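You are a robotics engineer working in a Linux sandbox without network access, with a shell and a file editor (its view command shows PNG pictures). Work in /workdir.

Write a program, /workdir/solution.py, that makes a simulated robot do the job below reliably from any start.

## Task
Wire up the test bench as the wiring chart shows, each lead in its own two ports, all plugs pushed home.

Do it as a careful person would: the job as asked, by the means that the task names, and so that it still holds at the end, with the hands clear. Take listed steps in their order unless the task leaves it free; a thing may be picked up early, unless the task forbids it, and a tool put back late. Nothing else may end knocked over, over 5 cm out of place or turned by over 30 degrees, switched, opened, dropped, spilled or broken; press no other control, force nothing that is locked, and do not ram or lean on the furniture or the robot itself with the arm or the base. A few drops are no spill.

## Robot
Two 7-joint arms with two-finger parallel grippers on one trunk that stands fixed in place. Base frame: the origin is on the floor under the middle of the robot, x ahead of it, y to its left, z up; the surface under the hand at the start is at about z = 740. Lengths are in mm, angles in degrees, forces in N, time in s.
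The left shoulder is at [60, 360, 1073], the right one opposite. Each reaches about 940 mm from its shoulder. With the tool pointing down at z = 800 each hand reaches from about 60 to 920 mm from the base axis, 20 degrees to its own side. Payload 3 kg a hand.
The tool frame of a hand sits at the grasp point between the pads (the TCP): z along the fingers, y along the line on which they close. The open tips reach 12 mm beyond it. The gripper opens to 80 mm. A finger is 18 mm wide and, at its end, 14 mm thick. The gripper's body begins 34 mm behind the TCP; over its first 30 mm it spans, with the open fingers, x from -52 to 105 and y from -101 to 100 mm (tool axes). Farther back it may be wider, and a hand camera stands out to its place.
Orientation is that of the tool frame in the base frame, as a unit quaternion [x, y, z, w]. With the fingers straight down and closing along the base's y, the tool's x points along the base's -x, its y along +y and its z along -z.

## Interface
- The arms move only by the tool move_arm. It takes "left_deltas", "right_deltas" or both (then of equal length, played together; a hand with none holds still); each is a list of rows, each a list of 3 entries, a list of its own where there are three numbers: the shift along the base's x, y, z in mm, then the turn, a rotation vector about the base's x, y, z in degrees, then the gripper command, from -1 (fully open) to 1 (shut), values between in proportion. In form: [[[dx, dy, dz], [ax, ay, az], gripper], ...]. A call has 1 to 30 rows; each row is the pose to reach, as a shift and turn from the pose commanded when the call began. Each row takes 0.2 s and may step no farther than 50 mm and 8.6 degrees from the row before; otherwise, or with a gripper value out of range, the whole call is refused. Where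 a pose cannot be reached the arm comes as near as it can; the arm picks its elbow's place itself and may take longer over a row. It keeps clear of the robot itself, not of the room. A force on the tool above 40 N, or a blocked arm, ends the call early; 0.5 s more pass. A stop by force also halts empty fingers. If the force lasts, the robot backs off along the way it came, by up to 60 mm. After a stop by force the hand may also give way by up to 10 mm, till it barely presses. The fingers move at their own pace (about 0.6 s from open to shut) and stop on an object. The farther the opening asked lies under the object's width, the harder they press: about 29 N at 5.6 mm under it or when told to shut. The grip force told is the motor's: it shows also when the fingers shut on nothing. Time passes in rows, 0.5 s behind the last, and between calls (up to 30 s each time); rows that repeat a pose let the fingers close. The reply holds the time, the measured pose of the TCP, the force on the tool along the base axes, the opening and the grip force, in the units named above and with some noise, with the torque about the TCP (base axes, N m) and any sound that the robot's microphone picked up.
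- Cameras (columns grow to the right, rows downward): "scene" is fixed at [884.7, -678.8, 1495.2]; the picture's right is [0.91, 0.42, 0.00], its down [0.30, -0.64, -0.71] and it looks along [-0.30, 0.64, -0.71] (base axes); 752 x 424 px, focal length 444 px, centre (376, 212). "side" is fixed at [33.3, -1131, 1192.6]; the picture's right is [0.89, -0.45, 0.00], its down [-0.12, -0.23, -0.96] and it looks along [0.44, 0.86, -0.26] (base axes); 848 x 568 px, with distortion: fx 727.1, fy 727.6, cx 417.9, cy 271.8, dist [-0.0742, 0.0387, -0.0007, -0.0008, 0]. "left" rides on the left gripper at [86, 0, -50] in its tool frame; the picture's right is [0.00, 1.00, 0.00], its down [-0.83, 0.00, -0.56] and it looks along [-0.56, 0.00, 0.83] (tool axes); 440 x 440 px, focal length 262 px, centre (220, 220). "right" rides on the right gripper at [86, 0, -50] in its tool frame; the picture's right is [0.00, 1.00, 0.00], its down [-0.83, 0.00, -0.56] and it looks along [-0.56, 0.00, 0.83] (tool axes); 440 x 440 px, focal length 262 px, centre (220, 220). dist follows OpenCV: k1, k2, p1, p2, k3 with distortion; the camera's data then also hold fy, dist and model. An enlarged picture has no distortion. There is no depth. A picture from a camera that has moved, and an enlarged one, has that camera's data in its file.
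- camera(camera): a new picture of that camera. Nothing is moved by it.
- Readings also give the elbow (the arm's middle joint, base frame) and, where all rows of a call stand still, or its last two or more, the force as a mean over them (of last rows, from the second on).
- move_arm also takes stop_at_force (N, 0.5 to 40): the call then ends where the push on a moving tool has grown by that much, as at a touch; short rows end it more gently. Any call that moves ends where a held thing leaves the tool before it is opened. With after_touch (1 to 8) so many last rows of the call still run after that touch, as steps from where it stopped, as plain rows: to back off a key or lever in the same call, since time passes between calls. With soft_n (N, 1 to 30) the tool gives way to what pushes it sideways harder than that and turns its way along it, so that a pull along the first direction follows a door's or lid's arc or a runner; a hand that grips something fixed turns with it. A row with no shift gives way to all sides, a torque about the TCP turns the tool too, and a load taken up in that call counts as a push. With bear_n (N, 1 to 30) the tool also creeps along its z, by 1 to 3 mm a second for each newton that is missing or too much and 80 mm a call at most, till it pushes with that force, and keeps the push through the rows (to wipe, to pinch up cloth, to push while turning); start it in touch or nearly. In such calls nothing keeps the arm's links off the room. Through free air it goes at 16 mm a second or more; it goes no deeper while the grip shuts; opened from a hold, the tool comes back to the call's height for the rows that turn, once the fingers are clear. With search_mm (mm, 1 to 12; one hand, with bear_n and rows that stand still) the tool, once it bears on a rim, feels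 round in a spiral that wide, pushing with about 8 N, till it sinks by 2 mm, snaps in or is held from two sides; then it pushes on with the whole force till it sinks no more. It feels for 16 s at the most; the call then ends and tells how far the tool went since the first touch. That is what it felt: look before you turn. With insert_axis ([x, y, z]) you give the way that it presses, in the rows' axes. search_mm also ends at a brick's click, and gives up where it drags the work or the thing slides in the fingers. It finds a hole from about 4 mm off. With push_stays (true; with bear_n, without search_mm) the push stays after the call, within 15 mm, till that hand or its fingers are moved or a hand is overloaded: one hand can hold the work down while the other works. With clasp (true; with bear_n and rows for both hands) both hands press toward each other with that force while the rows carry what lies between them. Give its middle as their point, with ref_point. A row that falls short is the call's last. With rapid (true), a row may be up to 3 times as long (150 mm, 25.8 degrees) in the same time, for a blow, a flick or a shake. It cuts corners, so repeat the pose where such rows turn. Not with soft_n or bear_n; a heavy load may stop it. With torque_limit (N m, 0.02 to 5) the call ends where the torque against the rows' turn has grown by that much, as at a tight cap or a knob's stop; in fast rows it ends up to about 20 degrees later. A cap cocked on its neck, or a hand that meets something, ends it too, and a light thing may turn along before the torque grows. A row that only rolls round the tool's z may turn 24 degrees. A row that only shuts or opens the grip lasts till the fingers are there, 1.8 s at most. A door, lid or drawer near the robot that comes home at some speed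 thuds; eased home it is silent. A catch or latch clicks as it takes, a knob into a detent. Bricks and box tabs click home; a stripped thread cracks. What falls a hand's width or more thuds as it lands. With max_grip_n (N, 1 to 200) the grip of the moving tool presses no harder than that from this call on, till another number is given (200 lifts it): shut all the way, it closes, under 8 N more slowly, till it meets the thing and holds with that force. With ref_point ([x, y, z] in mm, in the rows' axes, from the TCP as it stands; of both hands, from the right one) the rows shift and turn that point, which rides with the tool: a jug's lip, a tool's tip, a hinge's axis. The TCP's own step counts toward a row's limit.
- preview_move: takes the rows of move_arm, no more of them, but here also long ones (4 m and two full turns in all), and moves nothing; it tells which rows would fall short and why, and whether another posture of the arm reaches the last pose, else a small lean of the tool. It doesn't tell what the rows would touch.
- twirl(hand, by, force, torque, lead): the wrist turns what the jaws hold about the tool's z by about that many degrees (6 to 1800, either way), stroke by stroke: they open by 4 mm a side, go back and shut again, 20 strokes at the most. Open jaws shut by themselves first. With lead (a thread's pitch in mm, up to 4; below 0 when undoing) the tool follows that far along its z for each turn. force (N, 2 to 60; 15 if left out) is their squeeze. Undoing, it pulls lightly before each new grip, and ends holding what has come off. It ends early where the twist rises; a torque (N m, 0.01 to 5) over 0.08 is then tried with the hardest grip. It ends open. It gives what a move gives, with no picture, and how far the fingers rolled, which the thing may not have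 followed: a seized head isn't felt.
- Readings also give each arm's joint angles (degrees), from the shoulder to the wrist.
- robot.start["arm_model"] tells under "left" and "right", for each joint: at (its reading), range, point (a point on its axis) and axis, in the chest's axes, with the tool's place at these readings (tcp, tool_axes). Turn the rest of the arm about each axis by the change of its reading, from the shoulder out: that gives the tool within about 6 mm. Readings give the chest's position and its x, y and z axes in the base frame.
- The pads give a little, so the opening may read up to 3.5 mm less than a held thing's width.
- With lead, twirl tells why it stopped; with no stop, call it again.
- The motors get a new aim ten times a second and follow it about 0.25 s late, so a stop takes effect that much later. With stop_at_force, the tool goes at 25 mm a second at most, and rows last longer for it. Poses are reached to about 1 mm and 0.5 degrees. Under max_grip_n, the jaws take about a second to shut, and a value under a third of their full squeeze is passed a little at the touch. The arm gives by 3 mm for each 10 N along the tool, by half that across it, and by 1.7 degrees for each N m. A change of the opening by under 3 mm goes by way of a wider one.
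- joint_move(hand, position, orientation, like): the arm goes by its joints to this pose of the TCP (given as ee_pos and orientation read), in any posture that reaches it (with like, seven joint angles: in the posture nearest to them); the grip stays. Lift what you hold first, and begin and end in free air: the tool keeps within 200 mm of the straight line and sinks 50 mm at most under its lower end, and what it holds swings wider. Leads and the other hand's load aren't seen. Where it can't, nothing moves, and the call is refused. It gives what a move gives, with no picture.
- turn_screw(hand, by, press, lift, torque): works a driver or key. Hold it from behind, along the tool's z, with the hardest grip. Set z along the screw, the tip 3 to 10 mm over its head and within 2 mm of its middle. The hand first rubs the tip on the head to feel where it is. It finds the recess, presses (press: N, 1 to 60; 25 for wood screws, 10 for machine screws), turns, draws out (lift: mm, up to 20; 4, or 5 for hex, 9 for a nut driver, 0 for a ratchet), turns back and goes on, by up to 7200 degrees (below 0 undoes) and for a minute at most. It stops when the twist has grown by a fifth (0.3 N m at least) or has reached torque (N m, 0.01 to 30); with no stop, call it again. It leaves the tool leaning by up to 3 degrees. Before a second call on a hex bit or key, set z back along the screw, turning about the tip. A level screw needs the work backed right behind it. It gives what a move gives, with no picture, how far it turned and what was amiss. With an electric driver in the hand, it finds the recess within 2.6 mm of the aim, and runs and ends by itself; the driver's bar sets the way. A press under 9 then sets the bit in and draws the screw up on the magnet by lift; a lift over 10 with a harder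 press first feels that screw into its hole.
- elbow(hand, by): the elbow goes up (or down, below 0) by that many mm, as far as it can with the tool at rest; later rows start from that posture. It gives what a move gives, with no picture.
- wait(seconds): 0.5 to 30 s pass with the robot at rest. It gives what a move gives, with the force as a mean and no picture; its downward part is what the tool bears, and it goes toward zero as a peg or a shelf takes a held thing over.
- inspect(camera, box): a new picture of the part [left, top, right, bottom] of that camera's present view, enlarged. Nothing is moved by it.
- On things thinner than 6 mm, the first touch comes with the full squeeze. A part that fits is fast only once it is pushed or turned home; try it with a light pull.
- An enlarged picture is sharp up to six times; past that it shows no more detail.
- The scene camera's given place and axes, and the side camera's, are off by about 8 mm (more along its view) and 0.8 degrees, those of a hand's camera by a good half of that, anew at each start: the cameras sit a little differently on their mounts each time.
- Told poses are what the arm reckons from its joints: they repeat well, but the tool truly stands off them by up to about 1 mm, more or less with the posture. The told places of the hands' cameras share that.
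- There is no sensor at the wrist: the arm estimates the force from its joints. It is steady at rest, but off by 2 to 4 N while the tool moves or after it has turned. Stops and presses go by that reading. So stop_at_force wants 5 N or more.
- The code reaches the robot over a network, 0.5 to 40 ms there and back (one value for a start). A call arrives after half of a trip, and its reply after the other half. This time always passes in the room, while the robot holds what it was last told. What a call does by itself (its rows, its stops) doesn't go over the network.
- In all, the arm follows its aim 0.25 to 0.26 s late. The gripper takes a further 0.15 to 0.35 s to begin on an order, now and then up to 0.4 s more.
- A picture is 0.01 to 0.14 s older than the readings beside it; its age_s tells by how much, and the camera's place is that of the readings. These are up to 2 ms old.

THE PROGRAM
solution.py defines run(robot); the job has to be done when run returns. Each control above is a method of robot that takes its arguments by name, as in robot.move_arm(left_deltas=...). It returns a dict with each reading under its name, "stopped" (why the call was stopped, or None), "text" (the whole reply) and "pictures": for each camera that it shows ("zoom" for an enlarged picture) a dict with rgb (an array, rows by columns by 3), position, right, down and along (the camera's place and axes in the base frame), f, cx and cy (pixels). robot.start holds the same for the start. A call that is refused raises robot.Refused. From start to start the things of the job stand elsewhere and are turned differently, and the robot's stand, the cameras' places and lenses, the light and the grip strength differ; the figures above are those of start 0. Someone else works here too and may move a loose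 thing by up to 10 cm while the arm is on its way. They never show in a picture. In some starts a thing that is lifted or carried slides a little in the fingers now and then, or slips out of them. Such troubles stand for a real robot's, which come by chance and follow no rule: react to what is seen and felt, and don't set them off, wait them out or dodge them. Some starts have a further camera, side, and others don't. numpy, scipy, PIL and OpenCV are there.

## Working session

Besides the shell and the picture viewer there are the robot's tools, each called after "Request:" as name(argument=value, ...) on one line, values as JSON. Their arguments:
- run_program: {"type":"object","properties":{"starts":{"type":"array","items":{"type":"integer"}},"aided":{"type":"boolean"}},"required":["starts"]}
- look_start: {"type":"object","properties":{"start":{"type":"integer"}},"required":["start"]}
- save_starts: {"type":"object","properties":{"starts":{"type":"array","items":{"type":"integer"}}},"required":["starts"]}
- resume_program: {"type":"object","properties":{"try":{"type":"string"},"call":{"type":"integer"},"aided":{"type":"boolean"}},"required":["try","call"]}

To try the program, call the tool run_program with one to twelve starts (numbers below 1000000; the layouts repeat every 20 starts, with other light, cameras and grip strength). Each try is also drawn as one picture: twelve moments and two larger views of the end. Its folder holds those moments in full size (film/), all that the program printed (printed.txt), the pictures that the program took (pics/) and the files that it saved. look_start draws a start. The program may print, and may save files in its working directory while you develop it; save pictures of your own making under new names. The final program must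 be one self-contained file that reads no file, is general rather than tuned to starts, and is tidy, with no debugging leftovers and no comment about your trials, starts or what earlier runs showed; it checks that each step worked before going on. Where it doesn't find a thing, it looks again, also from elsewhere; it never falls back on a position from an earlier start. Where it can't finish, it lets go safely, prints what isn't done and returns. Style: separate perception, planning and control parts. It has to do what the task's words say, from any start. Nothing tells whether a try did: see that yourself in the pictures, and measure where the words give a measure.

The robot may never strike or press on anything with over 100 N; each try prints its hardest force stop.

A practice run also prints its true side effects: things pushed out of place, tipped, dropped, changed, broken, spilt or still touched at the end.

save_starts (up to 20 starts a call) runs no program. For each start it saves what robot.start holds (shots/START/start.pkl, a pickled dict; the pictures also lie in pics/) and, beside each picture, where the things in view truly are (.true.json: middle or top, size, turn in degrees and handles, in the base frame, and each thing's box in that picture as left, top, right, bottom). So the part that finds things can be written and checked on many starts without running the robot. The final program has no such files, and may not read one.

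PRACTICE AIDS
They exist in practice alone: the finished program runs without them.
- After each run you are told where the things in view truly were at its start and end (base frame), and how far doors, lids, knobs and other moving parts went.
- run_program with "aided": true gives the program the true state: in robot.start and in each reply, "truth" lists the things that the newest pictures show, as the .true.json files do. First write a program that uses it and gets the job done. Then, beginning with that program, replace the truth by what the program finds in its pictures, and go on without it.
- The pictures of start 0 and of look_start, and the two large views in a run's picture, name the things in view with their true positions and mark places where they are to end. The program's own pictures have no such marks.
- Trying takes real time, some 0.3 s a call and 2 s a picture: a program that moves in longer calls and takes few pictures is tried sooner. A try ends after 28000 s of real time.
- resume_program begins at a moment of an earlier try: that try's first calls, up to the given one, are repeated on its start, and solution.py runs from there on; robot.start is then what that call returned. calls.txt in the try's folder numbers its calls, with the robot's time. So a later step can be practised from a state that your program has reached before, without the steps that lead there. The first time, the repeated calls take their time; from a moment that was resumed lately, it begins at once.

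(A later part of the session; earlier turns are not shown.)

```bash
cd /workdir && cat parts/d_plugs.py parts/e_chart.py
```

```text
# ----------------------------------------------------------------------------------------------
# Perception: leads and plugs
# ----------------------------------------------------------------------------------------------

@dataclass
class Shape:
    """A plug: its body, the metal ahead of it, the relief behind it, and the opening it is held at."""
    length: float
    width: float
    height: float
    metal: float
    relief: float
    held: float
    round: bool = False


CABLE = 3.6
SHAPES = {"banana": Shape(26.0, 11.0, 11.0, 13.0, 9.5, 9.7, True),
          "usb-a": Shape(26.0, 16.0, 8.0, 9.0, 8.0, 15.0),
          "usb-c": Shape(22.0, 12.4, 6.6, 6.3, 8.0, 11.2),
          "cable": Shape(18.0, CABLE, CABLE, 0.0, 0.0, 2.0, True)}

# How a lead differs from the mat: log red/green, log blue/green and log green.
TINTS = {"black": (0.25, 0.12, -0.88), "red": (1.33, 0.0, -0.76), "blue": (-0.17, 0.64, -0.34),
         "yellow": (0.43, -1.0, 0.26), "white": (0.28, 0.08, 0.44), "green": (-0.42, -0.48, -0.1),
         "orange": (0.9, -0.62, -0.14)}
COLOURS = list(TINTS)
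KINDS = {colour: ("banana", "banana") if colour in COLOURS[:4] else ("usb-a", "usb-c") for colour in COLOURS}


@dataclass(eq=False)
class Plug:
    """A plug, or a stretch of cable: its middle and the way it points."""
    colour: str
    kind: str
    centre: np.ndarray
    yaw: float
    score: float = 0.0
    area: float = 0.0

    @property
    def shape(self):
        return SHAPES[self.kind]

    def outline(self):
        """Points along the plug, from its tip to the end of its relief."""
        half = self.shape.length / 2
        return self.centre + np.linspace(half + self.shape.metal, -half - self.shape.relief, 9)[:, None] * heading(self.yaw)


class TopMap:
    """A picture laid flat on a level, with how much of each lead's colour every cell has."""

    def __init__(self, view, low, high, step, level, hidden=()):
        self.view, self.low, self.step, self.level = view, vec(*low[:2]), step, level
        x, y = np.meshgrid(np.arange(low[0], high[0], step), np.arange(low[1], high[1], step), indexing="ij")
        self.points = np.stack([x, y, 0 * x + level], -1)
        area = open_area(view)
        for solid in hidden:
            fill_hull(area, view.project(solid), 0)
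        self.valid = view.sample(self.points, area) > 0.99
        self.rgb = view.sample(self.points)
        ratio = np.log((self.rgb + 8.0) / (self._background() + 8.0))
        weights = vec(1.0, 1.0, 0.55)
        seen = np.stack([ratio[..., 0] - ratio[..., 1], ratio[..., 2] - ratio[..., 1], ratio[..., 1]], -1) * weights
        tints = np.array(list(TINTS.values())) * weights
        amount = np.clip(seen @ tints.T / (tints ** 2).sum(1), 0, 1.45)
        misfit = amount ** 2 * (tints ** 2).sum(1) - 2 * amount * (seen @ tints.T)
        best = misfit.argmin(-1)
        self.share = {}
        for k, colour in enumerate(COLOURS):
            shadow = 0.4 if colour == "black" else 0.15
            share = np.clip((amount[..., k] - shadow) / (0.9 - shadow), 0, 1)
            if colour == "black" and step >= 1:
                share = np.maximum(share, 0.5 * (ndimage.white_tophat(amount[..., k], 7) > 0.32))
            self.share[colour] = (share * (best == k) * self.valid).astype(np.float32)
        self._drop_seams()

    def _drop_seams(self):
        """Long straight dark strips are gaps between tables, not leads."""
        strip = np.ones((int(70 / self.step) | 1, int(6 / self.step) | 1), np.uint8)
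        dark = (self.share["black"] > 0.7).astype(np.uint8)
        seams = cv2.morphologyEx(dark, cv2.MORPH_OPEN, strip, borderValue=0)
        self.restrict(cv2.dilate(seams, np.ones((int(30 / self.step) | 1, int(6 / self.step) | 1), np.uint8)) == 0)

    def _background(self):
        stride = max(1, int(round(2.0 / self.step)))
        nearest = ndimage.distance_transform_edt(~self.valid[::stride, ::stride], return_indices=True)[1]
        small = self.rgb[::stride, ::stride][tuple(nearest)]
        if self.valid.any():
            small[~self.valid[::stride, ::stride]] = np.median(self.rgb[self.valid], axis=0)
        small = cv2.GaussianBlur(cv2.medianBlur(np.ascontiguousarray(small), 31), (0, 0), 2)
        return cv2.resize(small, self.rgb.shape[1::-1], interpolation=cv2.INTER_LINEAR).astype(np.float32)

    def cell(self, points):
        """(column, row) where the camera sees these points on the map."""
        ray = np.asarray(points, float) - self.view.eye
        flat = self.view.eye[:2] + ray[..., :2] * (self.level - self.view.eye[2]) / ray[..., 2:]
        return ((flat - self.low) / self.step)[..., ::-1]

    def restrict(self, inside):
        self.valid &= inside
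        for share in self.share.values():
            share *= inside

    def shows(self, points, margin):
        """Whether the map shows each of these places and the margin round it."""
        seen = ndimage.minimum_filter(self.valid, int(2 * margin / self.step) + 1, mode="constant")
        return ndimage.map_coordinates(seen, ((points[:, :2] - self.low) / self.step).T, order=0)

    def lead_points(self):
        """For each colour, the square mm that show its lead."""
        stride = int(round(1.0 / self.step))
        points = {}
        for colour in COLOURS:
            labels = ndimage.label(self.share[colour][::stride, ::stride] > 0.45)[0]
            points[colour] = self.points[::stride, ::stride][(labels > 0) & (np.bincount(labels.ravel())[labels] > 25)]
        return points

    def others(self, colour):
        return sum(share for name, share in self.share.items() if name != colour)


@functools.lru_cache(None)
def plug_filter(kind, yaw):
    """On a 1 mm map, answers 1 to a body with a cable behind it and nothing beside or ahead of it."""
    x, y = np.mgrid[-32:33, -32:33]
    ahead, side = heading(yaw), heading(yaw + 90)
    along, across = x * ahead[0] + y * ahead[1], np.abs(x * side[0] + y * side[1])
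    half, wide = SHAPES[kind].length / 2, SHAPES[kind].width / 2
    zones = [(0.4, (np.abs(along) < half - 1) & (across < wide - 3)),
             (0.4, (np.abs(along) < half - 1) & (across >= wide - 3) & (across < wide - 0.5)),
             (0.2, (along < -half - 2) & (along > -half - 18) & (across < 2)),
             (-0.4, (np.abs(along) < half) & (across > wide + 1.5) & (across < wide + 5)),
             (-0.5, (along > half + 3) & (along < half + 10) & (across < wide - 1)),
             (-0.3, (along < -half - 5) & (along > -half - 18) & (across > 4.5) & (across < wide + 2))]
    return sum(weight * zone / zone.sum() for weight, zone in zones).astype(np.float32)


def plug_solids(kind):
    """Corner points of a plug's body, relief and first length of cable (plug frame)."""
    shape = SHAPES[kind]
    angles = np.radians(np.arange(0, 360, 22.5))

    def ring(x, diameter):
        return np.c_[0 * angles + x, diameter / 2 * np.cos(angles), diameter / 2 * np.sin(angles)]
    half = vec(shape.length, shape.width, shape.height) / 2
    body = np.r_[ring(half[0], shape.width), ring(-half[0], shape.width)] if shape.round else corners(-half, half)
    end = -half[0] - shape.relief
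    return [body, np.r_[ring(-half[0], min(8.0, shape.height - 1)), ring(end, 5.0)],
            np.r_[ring(end, CABLE), ring(end - 4, CABLE)]]


def cut_out(image, cell, reach):
    """The square of an image round a (column, row) cell, 0 beyond the image."""
    shift = np.float32([[1, 0, reach - cell[0]], [0, 1, reach - cell[1]]])
    return cv2.warpAffine(image.astype(np.float32), shift, (2 * reach + 1,) * 2, flags=cv2.INTER_NEAREST)


def fit_outline(top, plug, reach, turns, shown=0.75):
    """Shifts and turns a plug until its silhouette covers its colour, and scores the overlap.

    The score falls where less than the part `shown` of the silhouette is in view.
    """
    size, slack = int(40 / top.step), int(reach / top.step)
    anchor = np.round(top.cell(plug.centre)).astype(int)
    share, valid = (cut_out(image, anchor, size + slack)
                    for image in (top.share[plug.colour], top.valid & (top.others(plug.colour) < 0.4)))
    evidence, yaws = (share - 0.45) * valid, plug.yaw + np.asarray(turns, float)
    masks, tops = np.zeros((2, len(yaws), 2 * size + 1, 2 * size + 1), np.uint8)
    for (k, yaw), solid in itertools.product(enumerate(yaws), plug_solids(plug.kind)):
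        cells = top.cell(Frame(plug.centre, yaw).to_base(solid)) - anchor + size
        fill_hull(masks[k], cells)
        fill_hull(tops[k], cells[solid[:, 2] > -0.1])
    gains = correlate(evidence, tops) + correlate(np.maximum(evidence, 0), masks > tops)
    gains = ndimage.gaussian_filter(gains, (0, 0.7 / top.step, 0.7 / top.step))
    k, row, column = np.unravel_index(gains.argmax(), gains.shape)
    mask = masks[k]
    share, valid = (image[row:row + len(mask), column:column + len(mask)] for image in (share, valid))
    near, far = (cv2.dilate(mask, np.ones((int(gap / top.step) | 1,) * 2, np.uint8)) for gap in (3, 11))
    rim = (far - near) * valid
    score = ((share * mask).sum() / max((valid * mask).sum(), shown * mask.sum())
             - (share * rim).sum() / max(rim.sum(), 1))
    scale = (plug.centre[2] - top.view.eye[2]) / (top.level - top.view.eye[2])
    offset = (vec(row, column) - slack) * top.step * scale
    return Plug(plug.colour, plug.kind, plug.centre + np.r_[offset, 0], wrap(yaws[k]), float(score),
                float(gains.max()) * top.step ** 2)


def thick_spots(share):
    """Cells of a 1 mm map where a colour is thicker than a cable."""
    solid = cv2.GaussianBlur(share, (0, 0), 3.5, borderType=cv2.BORDER_CONSTANT)
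    peaks = np.argwhere((solid == ndimage.maximum_filter(solid, 13)) & (solid > max(0.4, 0.55 * solid.max())))
    return sorted(peaks, key=lambda peak: -solid[tuple(peak)])[:6]


def find_plugs(top, colour, kinds):
    """The loose plugs of one colour that a map shows, best first, one for each of kinds at most."""
    shrink = int(round(1.0 / top.step))
    share = top.share[colour][::shrink, ::shrink]
    yaws = range(0, 360, 15)
    spots = []
    for row, column in thick_spots(share):
        patch, fits = cut_out(share, (column, row), 42), {}
        for kind in set(kinds):
            answer = correlate(patch, np.array([plug_filter(kind, yaw) for yaw in yaws]))
            k, *place = np.unravel_index(answer.argmax(), answer.shape)
            centre = np.r_[top.low + vec(row, column) + place - 10, TABLE + SHAPES[kind].height / 2]
            fits[kind] = fit_outline(top, Plug(colour, kind, centre, yaws[k]), 5, np.arange(-12, 13, 2))
            fits[kind].score = (fits[kind].score + float(answer.max())) / 2
        spots.append((max(fits.values(), key=lambda plug: plug.area), fits))
    kept = []
    for plug, fits in sorted(spots, key=lambda spot: -spot[0].score):
        if plug.score > 0.43 and not any(overlap(plug, other) for other, _ in kept):
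            kept.append((plug, fits))
    kept = kept[:len(kinds)]
    order = max(itertools.permutations(kinds, len(kept)),
                key=lambda order: sum(fits[kind].area for kind, (_, fits) in zip(order, kept)))
    return [fits[kind] for kind, (_, fits) in zip(order, kept)]


def overlap(plug, other):
    along, across, _ = Frame(other.centre, other.yaw).to_local(plug.centre)
    return abs(along) < 24 and abs(across) < 9


def merge_plugs(plugs, kinds):
    """At most one plug for each of kinds, taken in their order."""
    left, kept = list(kinds), []
    for plug in plugs:
        if plug.kind in left:
            left.remove(plug.kind)
            kept.append(plug)
    return kept


def lead_tree(points):
    """Some of a lead's points, and the tree that joins them along the lead and over short gaps."""
    nodes = points[np.unique(np.round(points / 4), axis=0, return_index=True)[1]]
    gaps = distance_matrix(nodes, nodes)
    return nodes, csgraph.minimum_spanning_tree(gaps * (gaps < 32))


def lead_end(points, known):
    """The last stretch of a lead's points that is farthest along it from a known place, or None."""
    if len(points) < 60:
        return None
    points, tree = lead_tree(points)
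    parts = csgraph.connected_components(tree, directed=False)[1]

    def farthest(start):
        along = csgraph.dijkstra(tree, directed=False, indices=start)
        end = np.where(np.isfinite(along), along, -1).argmax()
        return end, np.abs(csgraph.dijkstra(tree, directed=False, indices=end) - 30).argmin()
    main = np.flatnonzero(parts == np.bincount(parts).argmax())
    start = farthest(main[0])[0] if known is None else main[np.linalg.norm(points[main] - known, axis=1).argmin()]
    end, before = farthest(start)
    return points[end], bearing(points[end] - points[before])


def cable_stretches(points, plug):
    """The plain stretches of a lead's cable behind a plug, each pointing the way to it."""
    if len(points) < 60:
        return []
    nodes, tree = lead_tree(points)
    straight = np.linalg.norm(nodes - plug.centre, axis=1)
    along = csgraph.dijkstra(tree, directed=False, indices=straight.argmin())
    near = nodes[(straight > 28) & (straight < 135) & (along < 1.6 * straight + 15)]
    tail, stretches = plug.outline()[-1], []
    for point in near[np.unique(np.round(near / 6), axis=0, return_index=True)[1]]:
        around = points[np.linalg.norm(points - point, axis=1) < 10, :2]
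        spread, axes = np.linalg.eigh(np.cov(around.T) if len(around) > 30 else np.eye(2))
        middle = np.r_[around.mean(0), TABLE + CABLE / 2]
        yaw = bearing(axes[:, 1] * np.sign(axes[:, 1] @ (tail - middle)[:2]))
        if spread[0] < 3.2 and spread[1] > 20 and abs(wrap(yaw - bearing(tail - middle))) < 50:
            stretches.append(Plug(plug.colour, "cable", middle, yaw))
    return stretches


def underpasses(lower, upper):
    """The places where one lead's points are broken by those of another that lies over it."""
    near = cKDTree(lower)
    tree = csgraph.minimum_spanning_tree(near.sparse_distance_matrix(near, 16.0, output_type="coo_matrix")).tocoo()
    gaps = ((lower[tree.row] + lower[tree.col]) / 2)[tree.data > 1.9]
    return gaps[cKDTree(upper).query(gaps)[0] < 1.0]


def seating(view, solids, port):
    """How far a port's plug stands out from home, or None if no such plug shows there."""
    if port.upright:
        angles = np.linspace(0, 360, 12, endpoint=False)
        hole, ring = (view.sample(port.place + radius * np.array([[heading(angle) for angle in angles]])).max(-1)
                      for radius in (1.0, 7.0))
        return 0.0 if np.median(hole) > 0.4 * np.median(ring) else None
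    home = port.place - SHAPES[port.kind].length / 2 * port.axes[:, 0]
    top = TopMap(view, home[:2] - 80, home[:2] + 80, 0.5, home[2], solids)
    fits = [fit_outline(top, Plug(port.colour, port.kind, home - out * port.axes[:, 0], bearing(port.axes[:, 0])),
                        8, (-3, 0, 3), 0.35) for out in (0, 13, 26)]
    plug = max(fits, key=lambda fit: fit.area)
    out, aside, _ = (home - plug.centre) @ port.axes
    return out if plug.score > 0.4 and abs(aside) < 5 else None

# ----------------------------------------------------------------------------------------------
# Perception: the wiring chart
# ----------------------------------------------------------------------------------------------

# The card leans back and shows one dot for each port, in the ports' order, with its lead below.
CHART_LEAN, CHART_DOT_HEIGHT = 30.0, 182.0
CHART_DOTS = vec(183.5, 153.5, 113, 85.5, 55.5, 30, -7, -36.5, -72, -93.5, -114.5, -148.5, -169.5, -190.5)
CHART_INKS = {"black": (0.2, 0.2, 0.22), "red": (0.87, 0.24, 0.25), "blue": (0.26, 0.43, 0.84),
              "yellow": (0.98, 0.87, 0.27), "white": (1.05, 1.06, 1.12), "green": (0.29, 0.62, 0.36),
              "orange": (0.97, 0.55, 0.25)}


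def chart_points(across, up):
    across, up = np.broadcast_arrays(across, up)
    lean = np.radians(CHART_LEAN)
    return np.stack([up * np.sin(lean), across, TABLE + 1 + up * np.cos(lean)], -1)


def find_chart(view, guess, reach, step, turns):
    """The chart's frame near a guess, from its row of black dots; None if they don't show."""
    level = np.log(view.rgb.max(2).astype(np.float32) + 10)
    inside, around = vec((-3.2, 0), (3.2, 0), (0, 3.2), (0, -3.2)), vec((-9.5, -4), (9.5, -4), (0, 7.5))
    across, up = np.r_[inside, around].T
    probes = chart_points(CHART_DOTS[:, None] + across, CHART_DOT_HEIGHT + up)
    shifts = np.array(list(itertools.product(*(np.arange(-r, r + 1e-6, step) for r in reach))))
    best = (0.25, None)
    for yaw in guess.yaw + np.asarray(turns, float):
        points = Frame(guess.origin, yaw).to_base(probes).reshape(-1, 3) + shifts[:, None]
        values = np.concatenate([view.sample(part, level) for part in np.array_split(points, 4)])
        values = values.reshape(len(shifts), -1, len(up))
        depth = (values[..., 4:] + vec(0, 0, 0.3)).min(-1) - values[..., :4].mean(-1)
        score = np.minimum(depth, 1.5).mean(1) - 0.7 * depth.std(1)
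        if score.max() > best[0]:
            best = (score.max(), Frame(guess.origin + shifts[score.argmax()], yaw))
    return best[1]


def read_chart(view, chart):
    """The lead's colour for each port, or None if the lines don't pair up clearly."""
    def colours(offset):
        points = chart_points(CHART_DOTS[:, None] + offset, np.linspace(142, 162, 11))
        return np.median(view.sample(chart.to_base(points)), axis=1) + 1.0
    paper = np.maximum(colours(-10.5), colours(10.5))
    inks = np.array([colours(offset) for offset in np.linspace(-3, 3, 7)]) / paper
    slots = [(colour, kind) for colour in COLOURS for kind in KINDS[colour]]
    kinds = [kind for device in DEVICES for _, kind, _ in device.ports]
    misfit = np.linalg.norm(inks[:, :, None] - np.array([CHART_INKS[colour] for colour, _ in slots]), axis=3).min(0)
    misfit += 9 * (np.array(kinds)[:, None] != np.array([kind for _, kind in slots]))
    ports, chosen = linear_sum_assignment(misfit)
    return [slots[k][0] for k in chosen] if misfit[ports, chosen].max() < 0.42 else None
```

```bash
cd /workdir && sed -n 1,330p parts/f_plan.py
```

```text
# ----------------------------------------------------------------------------------------------
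# Planning: the bench and the hand's room on it
# ----------------------------------------------------------------------------------------------

SIDES = {"left": 1, "right": -1}
SHOULDER = vec(60, 360)
FINGER_HALF, FINGER_TIP, FINGER_THICK = 9.0, 12.4, 14.3
STANDOFF = 7.0
LEAD_LENGTH, LOOP_LENGTH, STIFF_LENGTH = 390.0, 130.0, 65.0
UPRIGHT_PLUG = np.array([[0.0, 0.0, -1.0], [0.0, -1.0, 0.0], [-1.0, 0.0, 0.0]])


@dataclass(eq=False)
class Port:
    """A socket's mouth, the axes (ahead, left, up) of a plug in it, and how work on it stands.

    awkward: its plug can't be taken as it lies; tried: where its lead was taken to be shifted;
    flush: how far its plug seems to stand out when it has been felt to be home;
    waits_for: a port whose plug this one's lead has been in the way of.
    """
    name: str
    kind: str
    device: Device
    place: np.ndarray
    axes: np.ndarray
    colour: str
    posture: str = "plain"
    filled: bool = False
    awkward: bool = False
    attempts: int = 0
    misses: int = 0
    tried: list = field(default_factory=list)
    flush: float = 0.0
    waits_for: object = None

    @property
    def upright(self):
        return self.axes[2, 0] < -0.5

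    def plug_box(self, cable=0.0):
        shape = SHAPES[self.kind]
        half = vec(0, shape.width, shape.height) / 2
        return Box(self.place, self.axes, -half - (shape.length + shape.relief + cable, 0, 0), half)

    def loop_box(self):
        """The room that the lead of an upright plug takes as it arches down to the table."""
        return Box(self.place, self.axes, vec(-88, -5, -9), vec(20, 70, 96))


@dataclass
class Box:
    origin: np.ndarray
    axes: np.ndarray
    low: np.ndarray
    high: np.ndarray

    def distance(self, points):
        local = (points - self.origin) @ self.axes
        return np.linalg.norm(np.maximum(np.maximum(self.low - local, local - self.high), 0), axis=-1)

    def corners(self, margin=0.0):
        return corners(self.low - margin, self.high + margin) @ self.axes.T + self.origin


@dataclass
class Outlook:
    """What a loose plug has to expect: points of leads, solids, and plugs that it must lie on its own side of."""
    points: np.ndarray = field(default_factory=lambda: np.zeros((0, 3)))
    solids: list = field(default_factory=list)
    partners: list = field(default_factory=list)

    def __add__(self, other):
        return Outlook(np.r_[self.points, other.points], self.solids + other.solids, self.partners + other.partners)


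class Bench:
    """What is known of the bench: the devices, the ports, the chart, the leads and the loose plugs."""

    def __init__(self, row, frames, chart, colours):
        self.row, self.frames = row, frames
        self.fixed = [Box(frames[device.name].origin, turn("z", row.yaw), vec(*low), vec(*high))
                      for device in DEVICES for low, high in device.solids]
        self.chart = Box(chart.origin + TABLE * UP, turn("z", chart.yaw) @ turn("y", CHART_LEAN),
                         vec(-8, -220, 0), vec(40, 220, 310))
        places = [(device, *port) for device in DEVICES for port in device.ports]
        self.ports = [Port(name, kind, device, frames[device.name].to_base(place),
                           turn("z", row.yaw) @ (np.eye(3) if device.plane != place[2] else UPRIGHT_PLUG), colour)
                      for (device, name, kind, place), colour in zip(places, colours)]
        for port in self.ports:
            if port.upright or not holds_for(self, port):
                port.posture = "leaning"
        self.loose = []
        self.leads = {colour: np.zeros((0, 3)) for colour in COLOURS}

    def open_ports(self):
        return [port for port in self.ports if not port.filled]

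    def solids(self, loops=True):
        filled = [port for port in self.ports if port.filled]
        return (self.fixed + [self.chart] + [port.plug_box(6) for port in filled]
                + [port.loop_box() for port in filled if port.upright and loops])

    def depth(self, point):
        """How far a point lies in front of the devices."""
        return -self.row.to_local(point)[..., 0]

    def across(self, point):
        return self.row.to_local(point)[..., 1]

    def side(self, port):
        """1 if a port is to the left of the other port of its lead, else -1."""
        return np.sign(sum(self.across(port.place) - self.across(other.place)
                           for other in self.ports if other.colour == port.colour))

    def other_end(self, colour, plug=None):
        """Where the end of a lead is that is not this plug, if that is known."""
        ends = ([port.place for port in self.ports if port.filled and port.colour == colour]
                + [other.centre for other in self.loose if other.colour == colour and (plug is None or not overlap(plug, other))])
        return ends[0] if ends else None

    def take_in(self, view, middle, reach, step):
        """Notes the leads and loose plugs that a view shows within reach of a point."""
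        hidden = ([box.corners(1.0) for box in self.fixed]
                  + [port.plug_box().corners(3.0) for port in self.ports if port.filled])
        top = TopMap(view, middle[:2] - reach, middle[:2] + reach, step, TABLE + 5, hidden)
        local = self.row.to_local(top.points)
        top.restrict((local[..., 0] < 15) & (local[..., 0] > -292) & (local[..., 1] > -590))
        for colour, points in top.lead_points().items():
            self.leads[colour] = np.r_[self.leads[colour][~top.shows(self.leads[colour], 0)], points]
        loose = []
        for colour in COLOURS:
            kinds = [port.kind for port in self.open_ports() if port.colour == colour]
            found = find_plugs(top, colour, kinds) if kinds else []
            unseen = [plug for plug in self.loose if plug.colour == colour and not top.shows(plug.centre[None], 14)[0]]
            found = [plug for plug in found if top.shows(plug.centre[None], 14)[0]
                     or not any(overlap(plug, other) for other in unseen)]
            unseen = [plug for plug in unseen if not any(overlap(plug, other) for other in found)]
            loose += merge_plugs(sorted(found + unseen, key=lambda plug: -plug.score - 0.15 * (plug in found)), kinds)
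        self.loose = loose


@dataclass
class Grasp:
    """How a plug sits in the hand.

    posture: the arm's posture; tilt: the fingers' forward lean; lead: from the TCP to the body's
    front; floor: from the fingertips to the table; gap: between each open finger and the body;
    skew: the fingers' turn from the plug as it lies, which closing takes out;
    flatten: the fingers close lightly on their way down, to press a cocked plug flat.
    """
    kind: str
    posture: str
    tilt: float
    lead: float
    floor: float = 1.0
    gap: float = 6.0
    skew: float = 0.0
    flatten: bool = False

    @property
    def opening(self):
        skew = np.radians(max(abs(self.turning) - 15, 0))
        return SHAPES[self.kind].width / np.cos(skew) + 2 * (self.gap + 1.4 * FINGER_HALF * np.tan(skew))

    @property
    def turning(self):
        """How far closing turns the plug."""
        return wrap(2 * self.skew) / 2

    def pose(self, front, axes):
        """The TCP and the tool's axes for a plug with its body's front and its axes there."""
        lean = np.radians(self.tilt)
        height = self.floor + FINGER_HALF * np.sin(lean) + FINGER_TIP * np.cos(lean) - SHAPES[self.kind].height / 2
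        return front + axes @ vec(-self.lead, 0, height), axes @ tool_axes(0, self.tilt, self.posture != "plain")

    def pick_pose(self, plug):
        held = plug.centre + (plug.shape.length / 2 - self.lead) * heading(plug.yaw)
        return self.pose(held + self.lead * heading(plug.yaw + self.skew), turn("z", plug.yaw + self.skew))

    def port_pose(self, port, back=0.0):
        return self.pose(port.place - back * port.axes[:, 0], port.axes)


def box_points(low, high, step):
    """Points on the faces of a box."""
    lines = [np.linspace(a, b, max(2, int(np.ceil((b - a) / step)) + 1)) for a, b in zip(low, high)]
    points = np.array(list(itertools.product(*lines)))
    return points[((points == low) | (points == high)).any(1)]


@functools.lru_cache(None)
def hand_points(opening):
    """Points on the fingers and on the rest of the hand (tool frame)."""
    half = opening / 2
    finger = [box_points((-FINGER_HALF, half, -5), (FINGER_HALF, half + FINGER_THICK, FINGER_TIP), 6)]
    for part in np.linspace(0.15, 1, 6):
        finger.append(box_points((-9 - 4 * part, half + 8 + 8 * part, -5 - 29 * part),
                                 (9 + 4 * part, half + 17 + 20 * part, -4 - 29 * part), 7))
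    finger = np.concatenate(finger)
    body = [box_points((-21, -101, -60), (21, 101, -34), 9), box_points((-29, -101, -100), (29, 101, -66), 15),
            box_points((-52, -16, -81), (-25, 16, -45), 9), box_points((-44, -44, -240), (44, 44, -105), 22)]
    camera = vec((28, -95), (72, -67), (95, -50.5), (108, -70), (87, -84), (28, -102))
    for (a, b), y in itertools.product(zip(camera[:-1], camera[1:]), (-13, 0, 13)):
        body.append(np.insert(np.linspace(a, b, 5), 1, y, axis=1))
    return np.r_[finger, finger * vec(1, -1, 1)], np.concatenate(body)


def is_clear(solids, poses, opening):
    """Whether the hand keeps its distance from the table and the solids at all these poses."""
    for points, margin, floor in zip(hand_points(opening), (2.5, 5.0), (-1.0, 8.0)):
        for tcp, axes in poses:
            placed = points @ axes.T + tcp
            if placed[:, 2].min() < TABLE + floor:
                return False
            for box in solids:
                if box.distance(tcp) < 250 and box.distance(placed).min() < margin:
                    return False
    return True


def overreach(side, points):
    """How far points on the table lie beyond the easy reach of that hand."""
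    return np.linalg.norm(points[..., :2] - SHOULDER * (1, SIDES[side]), axis=-1) - 770


def raised(pose, *heights):
    return [(pose[0] + height * UP, pose[1]) for height in heights]


def viewing_pose(bench, point, height, posture):
    """Has the camera nearly over a point, with the open hand that far above the table or safely higher."""
    ahead = heading(bench.row.yaw)
    for height in range(height, height + 100, 12):
        place = vec(point[0], point[1], TABLE + height)
        pose = ((place + 5 * ahead, tool_axes(bench.row.yaw, -18)) if posture == "plain" else
                (place - 0.42 * height * ahead, tool_axes(bench.row.yaw, 42, True)))
        if is_clear(bench.solids(), raised(pose, -15, 0, 20), 80.0):
            break
    return pose


# ----------------------------------------------------------------------------------------------
# Planning: grasps and paths
# ----------------------------------------------------------------------------------------------

CROWDED = 25.0
OVER_CABLES = CABLE + 0.7
HANGING = 150.0


def obstacles(bench, plug):
    """Points round a plug or a stretch of cable: of other cables flat on the table, and of higher things."""
    frame, shape, flat, high = Frame(plug.centre, plug.yaw), plug.shape, [], []
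    for colour, points in bench.leads.items():
        points = points[np.linalg.norm(points - plug.centre, axis=1) < 55]
        along, across, _ = frame.to_local(points).T
        own = np.abs(across) < shape.width / 2 + 2.5 + 0.15 * np.maximum(np.abs(along) - 10, 0)
        if colour != plug.colour:
            own &= (colour in ("white", "black")) & (np.abs(along - (shape.length + shape.metal) / 2) < shape.metal / 2 + 2)
        hanging = np.zeros(len(points), bool)
        for port in bench.ports:
            if port.filled and port.colour == colour:
                hanging |= np.linalg.norm(points - port.place, axis=1) < HANGING
        flat.append(points[~own & ~hanging])
        high.append(points[~own & hanging])
    for other in bench.loose:
        if other is not plug and np.linalg.norm(other.centre - plug.centre) < 70:
            half = vec(other.shape.length, other.shape.width, 0) / 2
            high.append(Frame(other.centre, other.yaw).to_base(box_points(-half - (3, 0, 1), half, 2)))
    return np.concatenate(flat), np.concatenate(high)


def crowding(plug, grasp, flat, high):
    """A measure, in square mm, of what the fingers would land on or pinch with the plug."""
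    def covered(points):
        along, across, _ = np.abs(Frame(middle, plug.yaw + grasp.skew).to_local(points)).T
        across = across[along < FINGER_HALF + 1.5]
        return vec(*((across < limit).sum() for limit in (half + FINGER_THICK + 1, half, plug.shape.width / 2)))
    half = grasp.opening / 2
    middle = grasp.pick_pose(plug)[0] + 2.4 * np.sin(2 * np.radians(grasp.tilt)) * heading(plug.yaw + grasp.skew)
    return float(covered(flat) @ ((0.8, 1.5, 0) if grasp.floor < CABLE else (0.08, 0, 2.5)) + covered(high) @ (1, 2, 0))


def holds_for(bench, port):
    """The ways to hold a plug, in the port's posture, that leave the hand clear at the port."""
    if port.posture == "plain":
        ways = [(0, 13.5), (10, 14.5), (20, 16.0)]
    else:
        ways = [(45, 19.0)] if port.upright else [(40, 18.5), (45, 19.0)]
    solids = [box for box in bench.solids(loops=False) if box.origin is not port.place]
    holds = [Grasp(port.kind, port.posture, *way) for way in ways]
    return [hold for hold in holds
            if is_clear(solids, approach(port, hold) + [hold.port_pose(port)], SHAPES[port.kind].width + 6)]


def approach(port, grasp):
    """The last poses of a held plug's way, from above its port down to the port's axis."""
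    before = grasp.port_pose(port, SHAPES[port.kind].metal + STANDOFF + 13)
    return raised(before, 25 if port.upright else 38, 0)


def rolled(bench, place, tilt, angles):
    """Poses of the leaning hand rolled about its fingers; half a turn stands a held plug on its tip."""
    return [(place, turn("z", bench.row.yaw) @ tool_axes(0, tilt, True) @ turn("z", -angle)) for angle in angles]


def carry_path(bench, port, grasp, start):
    """From the pick to the port's axis: up, along the devices at a safe distance, and down."""
    def out(point, depth):
        return point * vec(1, 1, 0) - max(0, depth - bench.depth(point)) * ahead + height * UP
    ahead = heading(bench.row.yaw)
    above, before = approach(port, grasp)
    height = TABLE + 125 if port.upright else above[0][2]
    lift = (start[0] + 20 * UP - 5 * ahead, start[1])
    if port.upright:
        return [lift, (out(start[0], 100), start[1]), *rolled(bench, out(above[0], 100), grasp.tilt, (0, 60, 120, 180)),
                above, before]
    for depth in (60, 80, 105):
        first, last = (out(start[0], depth), start[1]), (out(above[0], depth), above[1])
        way = [(point, axes) for point in np.linspace(first[0], last[0], 6) for axes in (first[1], last[1])]
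        if is_clear(bench.solids(loops=False), way, grasp.opening):
            break
    return [lift, first, last, above, before]


def best_grasp(bench, choices, limit, loops=True):
    """Of (effort, plug, grasp) choices, the cheapest (plug, grasp) whose way down is clear, or None."""
    around = {plug: obstacles(bench, plug) for plug in {plug for _, plug, _ in choices}}
```

```bash
cd /workdir && sed -n 331,623p parts/f_plan.py
```

```text
    costs = [effort + crowding(plug, grasp, *around[plug]) for effort, plug, grasp in choices]
    solids = bench.solids(loops)
    for cost, (_, plug, grasp) in sorted(zip(costs, choices), key=lambda pair: pair[0]):
        if cost < limit and is_clear(solids, raised(grasp.pick_pose(plug), 0, 15, 30, 50, 75), grasp.opening):
            return plug, grasp
    return None


def plugging_grasp(bench, plug, port, limit=CROWDED):
    """The best grasp that takes a plug straight to its port, or None; less choosy after each shift that didn't help."""
    askew = wrap(plug.yaw - bench.row.yaw)
    easy, most = (125, 125) if port.posture == "plain" else (50, 70)
    holds, choices = holds_for(bench, port), []
    for hold, more, floor, gap, skew in itertools.product(holds, (0, 3, 7), (1.0, OVER_CABLES), (6, 3.5), (0, 8, 16, 28)):
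        if abs(askew) - skew < most and (floor < CABLE or hold.tilt <= 10):
            effort = (0.1 * (hold.tilt - holds[0].tilt) + 0.4 * skew + more + 6 - gap + 3 * (floor - 1)
                      + 1.5 * max(0, abs(askew) - skew - easy))
            choices.append((effort, plug, replace(hold, lead=hold.lead + more, floor=floor, gap=gap,
                                                  skew=-np.sign(askew) * skew)))
    best = best_grasp(bench, choices, limit + 10 * max(0, len(port.tried) - 1))


def repetition(port, places, reach):
    """For each place, how often the port's lead has been taken within about that reach of it."""
    gaps = distance_matrix(np.asarray(places)[:, :2], np.reshape(port.tried, (-1, 3))[:, :2])
    return np.exp(-(gaps / reach) ** 2).sum(1)


def slack(bench, plug, held, place):
    """How much of a lead is to spare once the point where it is held has been taken to a place."""
    other = bench.other_end(plug.colour, plug)
    span = 0 if other is None else np.linalg.norm(place - other)
    return LEAD_LENGTH - 20 - np.linalg.norm(held - plug.centre) - span


def shifting_grasp(bench, plug, port):
    """The best (part, grasp) for moving a plug elsewhere, by its body or its cable, or None."""
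    choices = []
    if plug.score > 0:
        for lead, floor, gap, skew in itertools.product((6, 13, 21, 28), (1.0, OVER_CABLES), (6, 3.5), range(-45, 46, 15)):
            effort = 0.3 * abs(skew) + 0.6 * abs(lead - 13) + 3 * (floor - 1) + 6 - gap
            choices.append((effort, plug, Grasp(plug.kind, "plain", 0, lead, floor, gap, skew)))
    for stretch, gap in itertools.product(cable_stretches(bench.leads[plug.colour], plug), (7, 4.5)):
        if bench.depth(stretch.centre) < 280:
            astray = max(0, abs(wrap(bearing(plug.outline()[-1] - stretch.centre) - plug.yaw)) - 40)
            tight = 0.5 * max(0, 60 - slack(bench, plug, stretch.centre, stretch.centre))
            effort = 12 + 0.2 * np.linalg.norm(stretch.centre - plug.centre) + astray + tight + 7 - gap
            choices.append((effort, stretch, Grasp("cable", "plain", 0, stretch.shape.length / 2, 0.3, gap)))
    for _, part, grasp in choices:
        if abs(wrap(part.yaw + grasp.skew - bench.row.yaw)) > 95:
            grasp.skew += 180
    choices += [(effort + 6, part, replace(grasp, tilt=20)) for effort, part, grasp in choices if part is plug]
    choices = [(effort + 45 * repetition(port, [grasp.pick_pose(part)[0]], 16)[0]
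                + 40 * bool(endangered_port(bench, part, grasp)), part, grasp) for effort, part, grasp in choices]
    return best_grasp(bench, choices, 4 * CROWDED) or best_grasp(bench, choices, np.inf, loops=False)


def endangered_port(bench, part, grasp):
    """The filled port that a grasp would tug at, as it pinches that port's lead too; None if there is none."""
    frame = Frame(grasp.pick_pose(part)[0], part.yaw + grasp.skew)
    for port in sorted(bench.ports, key=lambda port: np.linalg.norm(port.place - frame.origin)):
        if np.linalg.norm(port.place - frame.origin) > 175 or grasp.floor > CABLE:
            break
        if port.filled and not port.upright and port.colour != part.colour:
            along, across, _ = np.abs(frame.to_local(bench.leads[port.colour])).T
            if ((along < FINGER_HALF) & (across < grasp.opening / 2 + 1)).sum() > 12:
                return port
    return None


def landings(bench, plug, pose, cost):
    """Ways to lay down a plug that was taken at a pose: TCPs, turns of the hand, the plug's places, and costs.

    The plug rides with a hand that holds it or its cable close by, and trails behind one that is farther off.
    """
    arm = plug.centre - pose[0]
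    length = np.linalg.norm(arm[:2])
    facing = wrap(bearing(pose[1][:, 1]) - bench.row.yaw) % 180 - 90
    grid = bench.row.to_base([(-depth, bench.across(plug.centre) + shift, plug.centre[2])
                              for depth in range(70, 211 if length < STIFF_LENGTH else 276, 10)
                              for shift in range(-140, 141, 10)])
    if length < STIFF_LENGTH:
        swing = np.clip(-wrap(plug.yaw - bench.row.yaw), -90 - facing, 90 - facing)
        return grid - turn("z", swing) @ arm, np.full(len(grid), swing), grid, cost(grid)
    tcps, spots = grid - arm[2] * UP, plug.centre
    for hands in np.linspace(pose[0], tcps, 16):
        spots = hands + np.linalg.norm(arm) * (spots - hands) / np.linalg.norm(spots - hands, axis=1)[:, None]
    yaws = np.array([bearing(line) for line in spots - tcps])
    costs = (cost(spots) + 0.3 * cost(tcps) + np.maximum(70 - bench.depth(spots), 0)
             + 0.2 * np.maximum(np.abs(wrap(yaws - bench.row.yaw)) - 25, 0)
             + 0.5 * np.maximum(length + 30 - np.linalg.norm(tcps - plug.centre, axis=1), 0))
    return tcps, np.clip(wrap(yaws - bearing(arm)), -90 - facing, 90 - facing), spots, costs


def spot_costs(bench, plug, port, coming, spots):
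    """How ill each spot suits a plug: crowded now or later, out of reach or its way, or its cable over other plugs."""
    along, across, _ = Frame(plug.centre, plug.yaw).to_local(bench.leads[plug.colour]).T
    moving = (along > -130) & (along < 30) & (np.abs(across) < 12 - 0.25 * along)
    lying = np.concatenate([points[~moving] if colour == plug.colour else points
                            for colour, points in bench.leads.items()])
    aside, detour = bench.across(spots), np.abs(bench.across(spots) - bench.across(port.place))
    cost = (0.09 * np.linalg.norm(spots - plug.centre, axis=1) + 0.03 * detour + 12 * repetition(port, spots, 25)
            + 0.2 * np.maximum(detour - abs(bench.across(plug.centre) - bench.across(port.place)) - 25, 0)
            + np.maximum(np.abs(aside + 70) - 420, 0) + np.maximum(overreach(port.device.hand, spots) + 30, 0)
            + (port.posture == "leaning") * np.maximum(-40 - aside, 0))
    for points, wanted in ((lying, 36), (coming.points, 42)):
        tree = cKDTree(np.r_[points, np.zeros((1, 3))])
        room = np.min([tree.query(spots + step * heading(bench.row.yaw))[0] for step in (-18, -4, 10)], axis=0)
        cost += np.maximum(wanted - room, 0) ** 2 / 30
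    bend, source = spots - 70 * heading(bench.row.yaw), plug.centre - 150 * heading(plug.yaw)
    trail = np.array([(1 - t) ** 2 * spots + 2 * t * (1 - t) * bend + t ** 2 * source for t in np.linspace(0.2, 0.8, 9)])
    for loose in bench.loose:
        if not overlap(loose, plug):
            cost += np.maximum(32 - np.linalg.norm(trail - loose.centre, axis=2).min(0), 0) ** 2 / 40
    other = bench.other_end(plug.colour, plug)
    for end in coming.partners + ([] if other is None else [other]):
        apart = bench.side(port) * (aside - bench.across(end))
        cost += (np.maximum(np.linalg.norm(spots - end, axis=1) - 250, 0)
                 + np.maximum(40 - apart, 0.1 * (apart - 120)).clip(0))
    return cost


def resting_path(bench, plug, port, taken_at, start, coming):
    """The way from start to just above a free spot that keeps the hand clear, now and later, and the lead slack."""
    height = max(27, start[0][2] - taken_at[0][2])
    first = (start[0] + (taken_at[0][2] + height - start[0][2]) * UP, start[1])
    solids, holds = bench.solids(), holds_for(bench, port)
    cost = functools.partial(spot_costs, bench, plug, port, coming)
    tcps, swings, spots, costs = landings(bench, plug, taken_at, cost)
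    for k in costs.argsort()[:300]:
        pose = (tcps[k], turn("z", swings[k]) @ taken_at[1])
        last, near = raised(pose, height, 16)
        picks = [hold.pick_pose(replace(plug, centre=spots[k], yaw=bench.row.yaw)) for hold in holds[:1]]
        if (slack(bench, plug, taken_at[0], pose[0]) > 0 and is_clear(solids + coming.solids, picks, 28.0)
                and is_clear(solids, between(first, last, (0.25, 0.5, 0.75, 1)) + [pose], 28.0)):
            return [first, last, near]
    return [first] + raised(taken_at, height, 16)


# ----------------------------------------------------------------------------------------------
# Planning: the order of work, so that no lead comes to lie on a plug that is still loose
# ----------------------------------------------------------------------------------------------

def pair_up(bench, ports):
    """(plug, port) for these ports; a plug that isn't seen is guessed, with score 0, at its cable's end."""
    moves = []
    for colour in COLOURS:
        plugs = [plug for plug in bench.loose if plug.colour == colour]
        wanting = [port for port in ports if port.colour == colour]
        cost = np.array([(bench.across(plug.centre) - bench.across(port.place)) ** 2 + 1e6 * port.upright
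                         + 1e8 * (plug.kind != port.kind) for plug in plugs for port in wanting])
        pairs = zip(*linear_sum_assignment(cost.reshape(len(plugs), len(wanting))))
        pairs = [(plugs[i], wanting[j]) for i, j in pairs if plugs[i].kind == wanting[j].kind]
        unpaired = [port for port in wanting if all(port is not paired for _, paired in pairs)]
        end = lead_end(bench.leads[colour], bench.other_end(colour)) if unpaired else None
        if end is not None:
            pairs.append((Plug(colour, unpaired[0].kind, end[0] - 10 * heading(end[1]), end[1]), unpaired[0]))
        moves += pairs
    return moves


def springy_curve(first, last, length, side, held):
    """The least bent curve of that length which leaves first backward, turns to one side and ends at last.

    It ends pointing ahead if that end is held. The lead keeps part of the hairpin shape that it came in.
    """
    count = 20
    hairpin = side * np.pi * np.clip(((np.arange(count) + 0.5) / count - 0.5) / 0.3 + 0.5, 0, 1)
    bends = np.diff(np.eye(count), axis=0)
    clamps = np.r_[4.0, np.zeros(count - 2), 4.0 * held]
    stiffness = bends.T @ bends + np.diag(clamps)
    pull = clamps * hairpin + 0.45 * bends.T @ bends @ hairpin
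    angles, link = hairpin.copy(), length / count
    for _ in range(25):
        links = -link * np.c_[np.cos(angles), np.sin(angles)]
        slopes = np.array([-links[:, 1], links[:, 0]])
        system = np.block([[stiffness + 0.05 * np.eye(count), slopes.T], [slopes, -1e-3 * np.eye(2)]])
        step = np.linalg.solve(system, np.r_[pull - stiffness @ angles, (last - first)[:2] - links.sum(0)])[:count]
        angles += step * 0.4 / max(0.4, np.abs(step).max())
    return first[:2] + np.cumsum(np.repeat(links / 4, 4, axis=0), axis=0)


def foresee_lead(bench, colour, moves, done, part=1.0):
    """For each move, the outlook from one lead, with its plugs for the done ports that part of the way there."""
    ends = ([(None, port) for port in bench.ports if port.filled and port.colour == colour]
            + [(plug, port) for plug, port in moves if plug.colour == colour])
    if len(ends) < 2:
        return [Outlook()] * len(moves)
    ends.sort(key=lambda end: end[0] is not None and end[1] not in done)
    places, length = [], LEAD_LENGTH + 20
    for plug, port in ends:
        seat = bench.row.to_local(port.place) - (vec(11, 60, 0) if port.upright else vec(25, 0, 0))
        share = 1.0 if plug is None else part * (port in done)
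        places.append(seat if plug is None else share * seat + (1 - share) * bench.row.to_local(plug.centre))
        length -= share * port.upright * LOOP_LENGTH
    (_, first), (_, last) = ends
    length = max(length, 1.1 * np.linalg.norm(places[1] - places[0]))
    points = bench.row.to_base(np.insert(springy_curve(*places, length, bench.side(first), share > 0), 2, TABLE + 5, axis=1))
    loops = [port.loop_box() for port in (first, last) if port.upright and port in done]
    return [Outlook(points[:-32], loops, [first.place]) if port is last else Outlook(points, loops) for _, port in moves]


def cover(points, plug, reach):
    """From 0 to 1, how closely a lead's points lie to the part of a plug where it is taken."""
    along, across, _ = Frame(plug.centre, plug.yaw).to_local(points).T
    return 1 / (1 + (np.hypot(np.maximum(np.abs(along + 5) - 11, 0), across).min(initial=999) / reach) ** 4)


def hindrance(bench, plug, port, coming):
    """From 0 to 1, how badly a plug will be covered, crossed by its own lead or too near a loop to take."""
    hold = Grasp(port.kind, port.posture, 0 if port.posture == "plain" else 45, 15.0)
    crossed = any(bench.side(port) * (bench.across(plug.centre) - bench.across(end)) < 15 for end in coming.partners)
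    barred = coming.solids and not is_clear(coming.solids, [hold.pick_pose(replace(plug, yaw=bench.row.yaw))], 24.0)
    return max(cover(coming.points, plug, 22), float(crossed), 0.8 * bool(barred))


def lead_cover(bench, colour, moves, done):
    """How much a lead hinders, or has swept over, the plug of each move once its plugs are in these ports."""
    if not done:
        return np.array([cover(bench.leads[colour], plug, 14) * (plug.colour != colour) for plug, _ in moves])
    covers = [[hindrance(bench, *move, coming) for move, coming in zip(moves, foresee_lead(bench, colour, moves, done))]]
    for part in (0.33, 0.66):
        covers.append([0.3 * cover(coming.points[bench.depth(coming.points) > 110], plug, 22)
                       for (plug, _), coming in zip(moves, foresee_lead(bench, colour, moves, done, part))])
    return np.max(covers, axis=0)


def work_order(bench, moves, side, posture):
    """The moves in the order in which the plugs are least covered when their turn comes."""
    count = len(moves)
    bits, states = 1 << np.arange(count), np.arange(1 << count)
    made = (states[:, None] & bits) > 0
    upright = np.array([port.upright for _, port in moves])
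    costs = 0.4 * np.outer(made[:, upright].sum(1), ~upright)
    for (k, (_, port)), (j, (_, other)) in itertools.permutations(enumerate(moves), 2):
        arches_over = port.upright and other.upright and bench.across(port.place) > bench.across(other.place)
        costs[:, k] += ~made[:, j] * (0.3 * arches_over + 4 * (port.waits_for is other)
                                      + 9 * (port.upright and port.colour == other.colour))
    costs[0] += [0.3 * max(port.attempts - 3, 0) + 0.3 * (plug.score == 0) for plug, port in moves]
    for colour in COLOURS:
        own = [k for k, (plug, _) in enumerate(moves) if plug.colour == colour]
        for flags in itertools.product((False, True), repeat=len(own)):
            done = [moves[k][1] for k, flag in zip(own, flags) if flag]
            costs[(made[:, own] == flags).all(1)] += lead_cover(bench, colour, moves, done)
    modes = [(port.device.hand, port.posture) for _, port in moves]
    change = np.array([[0.12 * (a[0] != b[0]) + 0.05 * (a[1] != b[1]) for b in modes] for a in modes + [(side, posture)]])
    rest, options = np.zeros((2, len(states), count))
    for level in reversed(range(count)):
        now = states[made.sum(1) == level]
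        options[now] = np.where(made[now], np.inf, costs[now] + 0.95 * rest[now[:, None] | bits, np.arange(count)])
        rest[now] = (options[now, None] + change[:-1]).min(2)
    order = []
    while len(order) < count:
        order.append(int((options[bits[order].sum()] + change[order[-1] if order else -1]).argmin()))
    return [moves[k] for k in order]


def outlooks(bench, order, count):
    """For each move of an order, what will be in its way once the first count moves are made."""
    done = [port for _, port in order[:count]]
    leads = [foresee_lead(bench, colour, order, done) for colour in COLOURS if any(port.colour == colour for port in done)]
    return [sum(parts, Outlook()) for parts in zip(*leads)]


def would_twist(bench, first, later):
    """Whether the first move would wind its lead round that of a later one.

    That happens where the two are hooked through each other, and the lower plug is carried over the upper one.
    """
    (lower, lower_port), (upper, upper_port) = first, later
    apart = bench.side(upper_port) * (bench.across([upper.centre, upper_port.place])
                                      - bench.across([lower.centre, lower_port.place]))
    leads = bench.leads[lower.colour], bench.leads[upper.colour]
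    if lower.colour == upper.colour or not -150 < apart[0] < 0 < apart[1] or min(map(len, leads)) < 60:
        return False
    under, over = (np.linalg.norm(underpasses(*pair) - (lower.centre + upper.centre) / 2, axis=1).min(initial=np.inf)
                   for pair in (leads, leads[::-1]))
    return under < min(over, 150) and over < np.inf


def in_the_way(bench, order):
    """(plug, port, outlook) for a plug that has to be shifted before the first move shuts it in, or None."""
    soon = outlooks(bench, order, 1)
    for rank in sorted(range(1, len(order)), key=lambda rank: not soon[rank].partners):
        plug, port = order[rank]
        if plug.score == 0 or len(port.tried) > 1:
            continue
        cornered = cover(soon[rank].points, plug, 130) > 0.5 and not plugging_grasp(bench, plug, port, np.inf)
        pass_by = [order[0][0].centre] if would_twist(bench, order[0], order[rank]) else []
        if cornered or pass_by or hindrance(bench, plug, port, soon[rank]) > 0.35:
            return plug, port, soon[rank] + outlooks(bench, order, rank)[rank] + Outlook(partners=pass_by)
    return None
```

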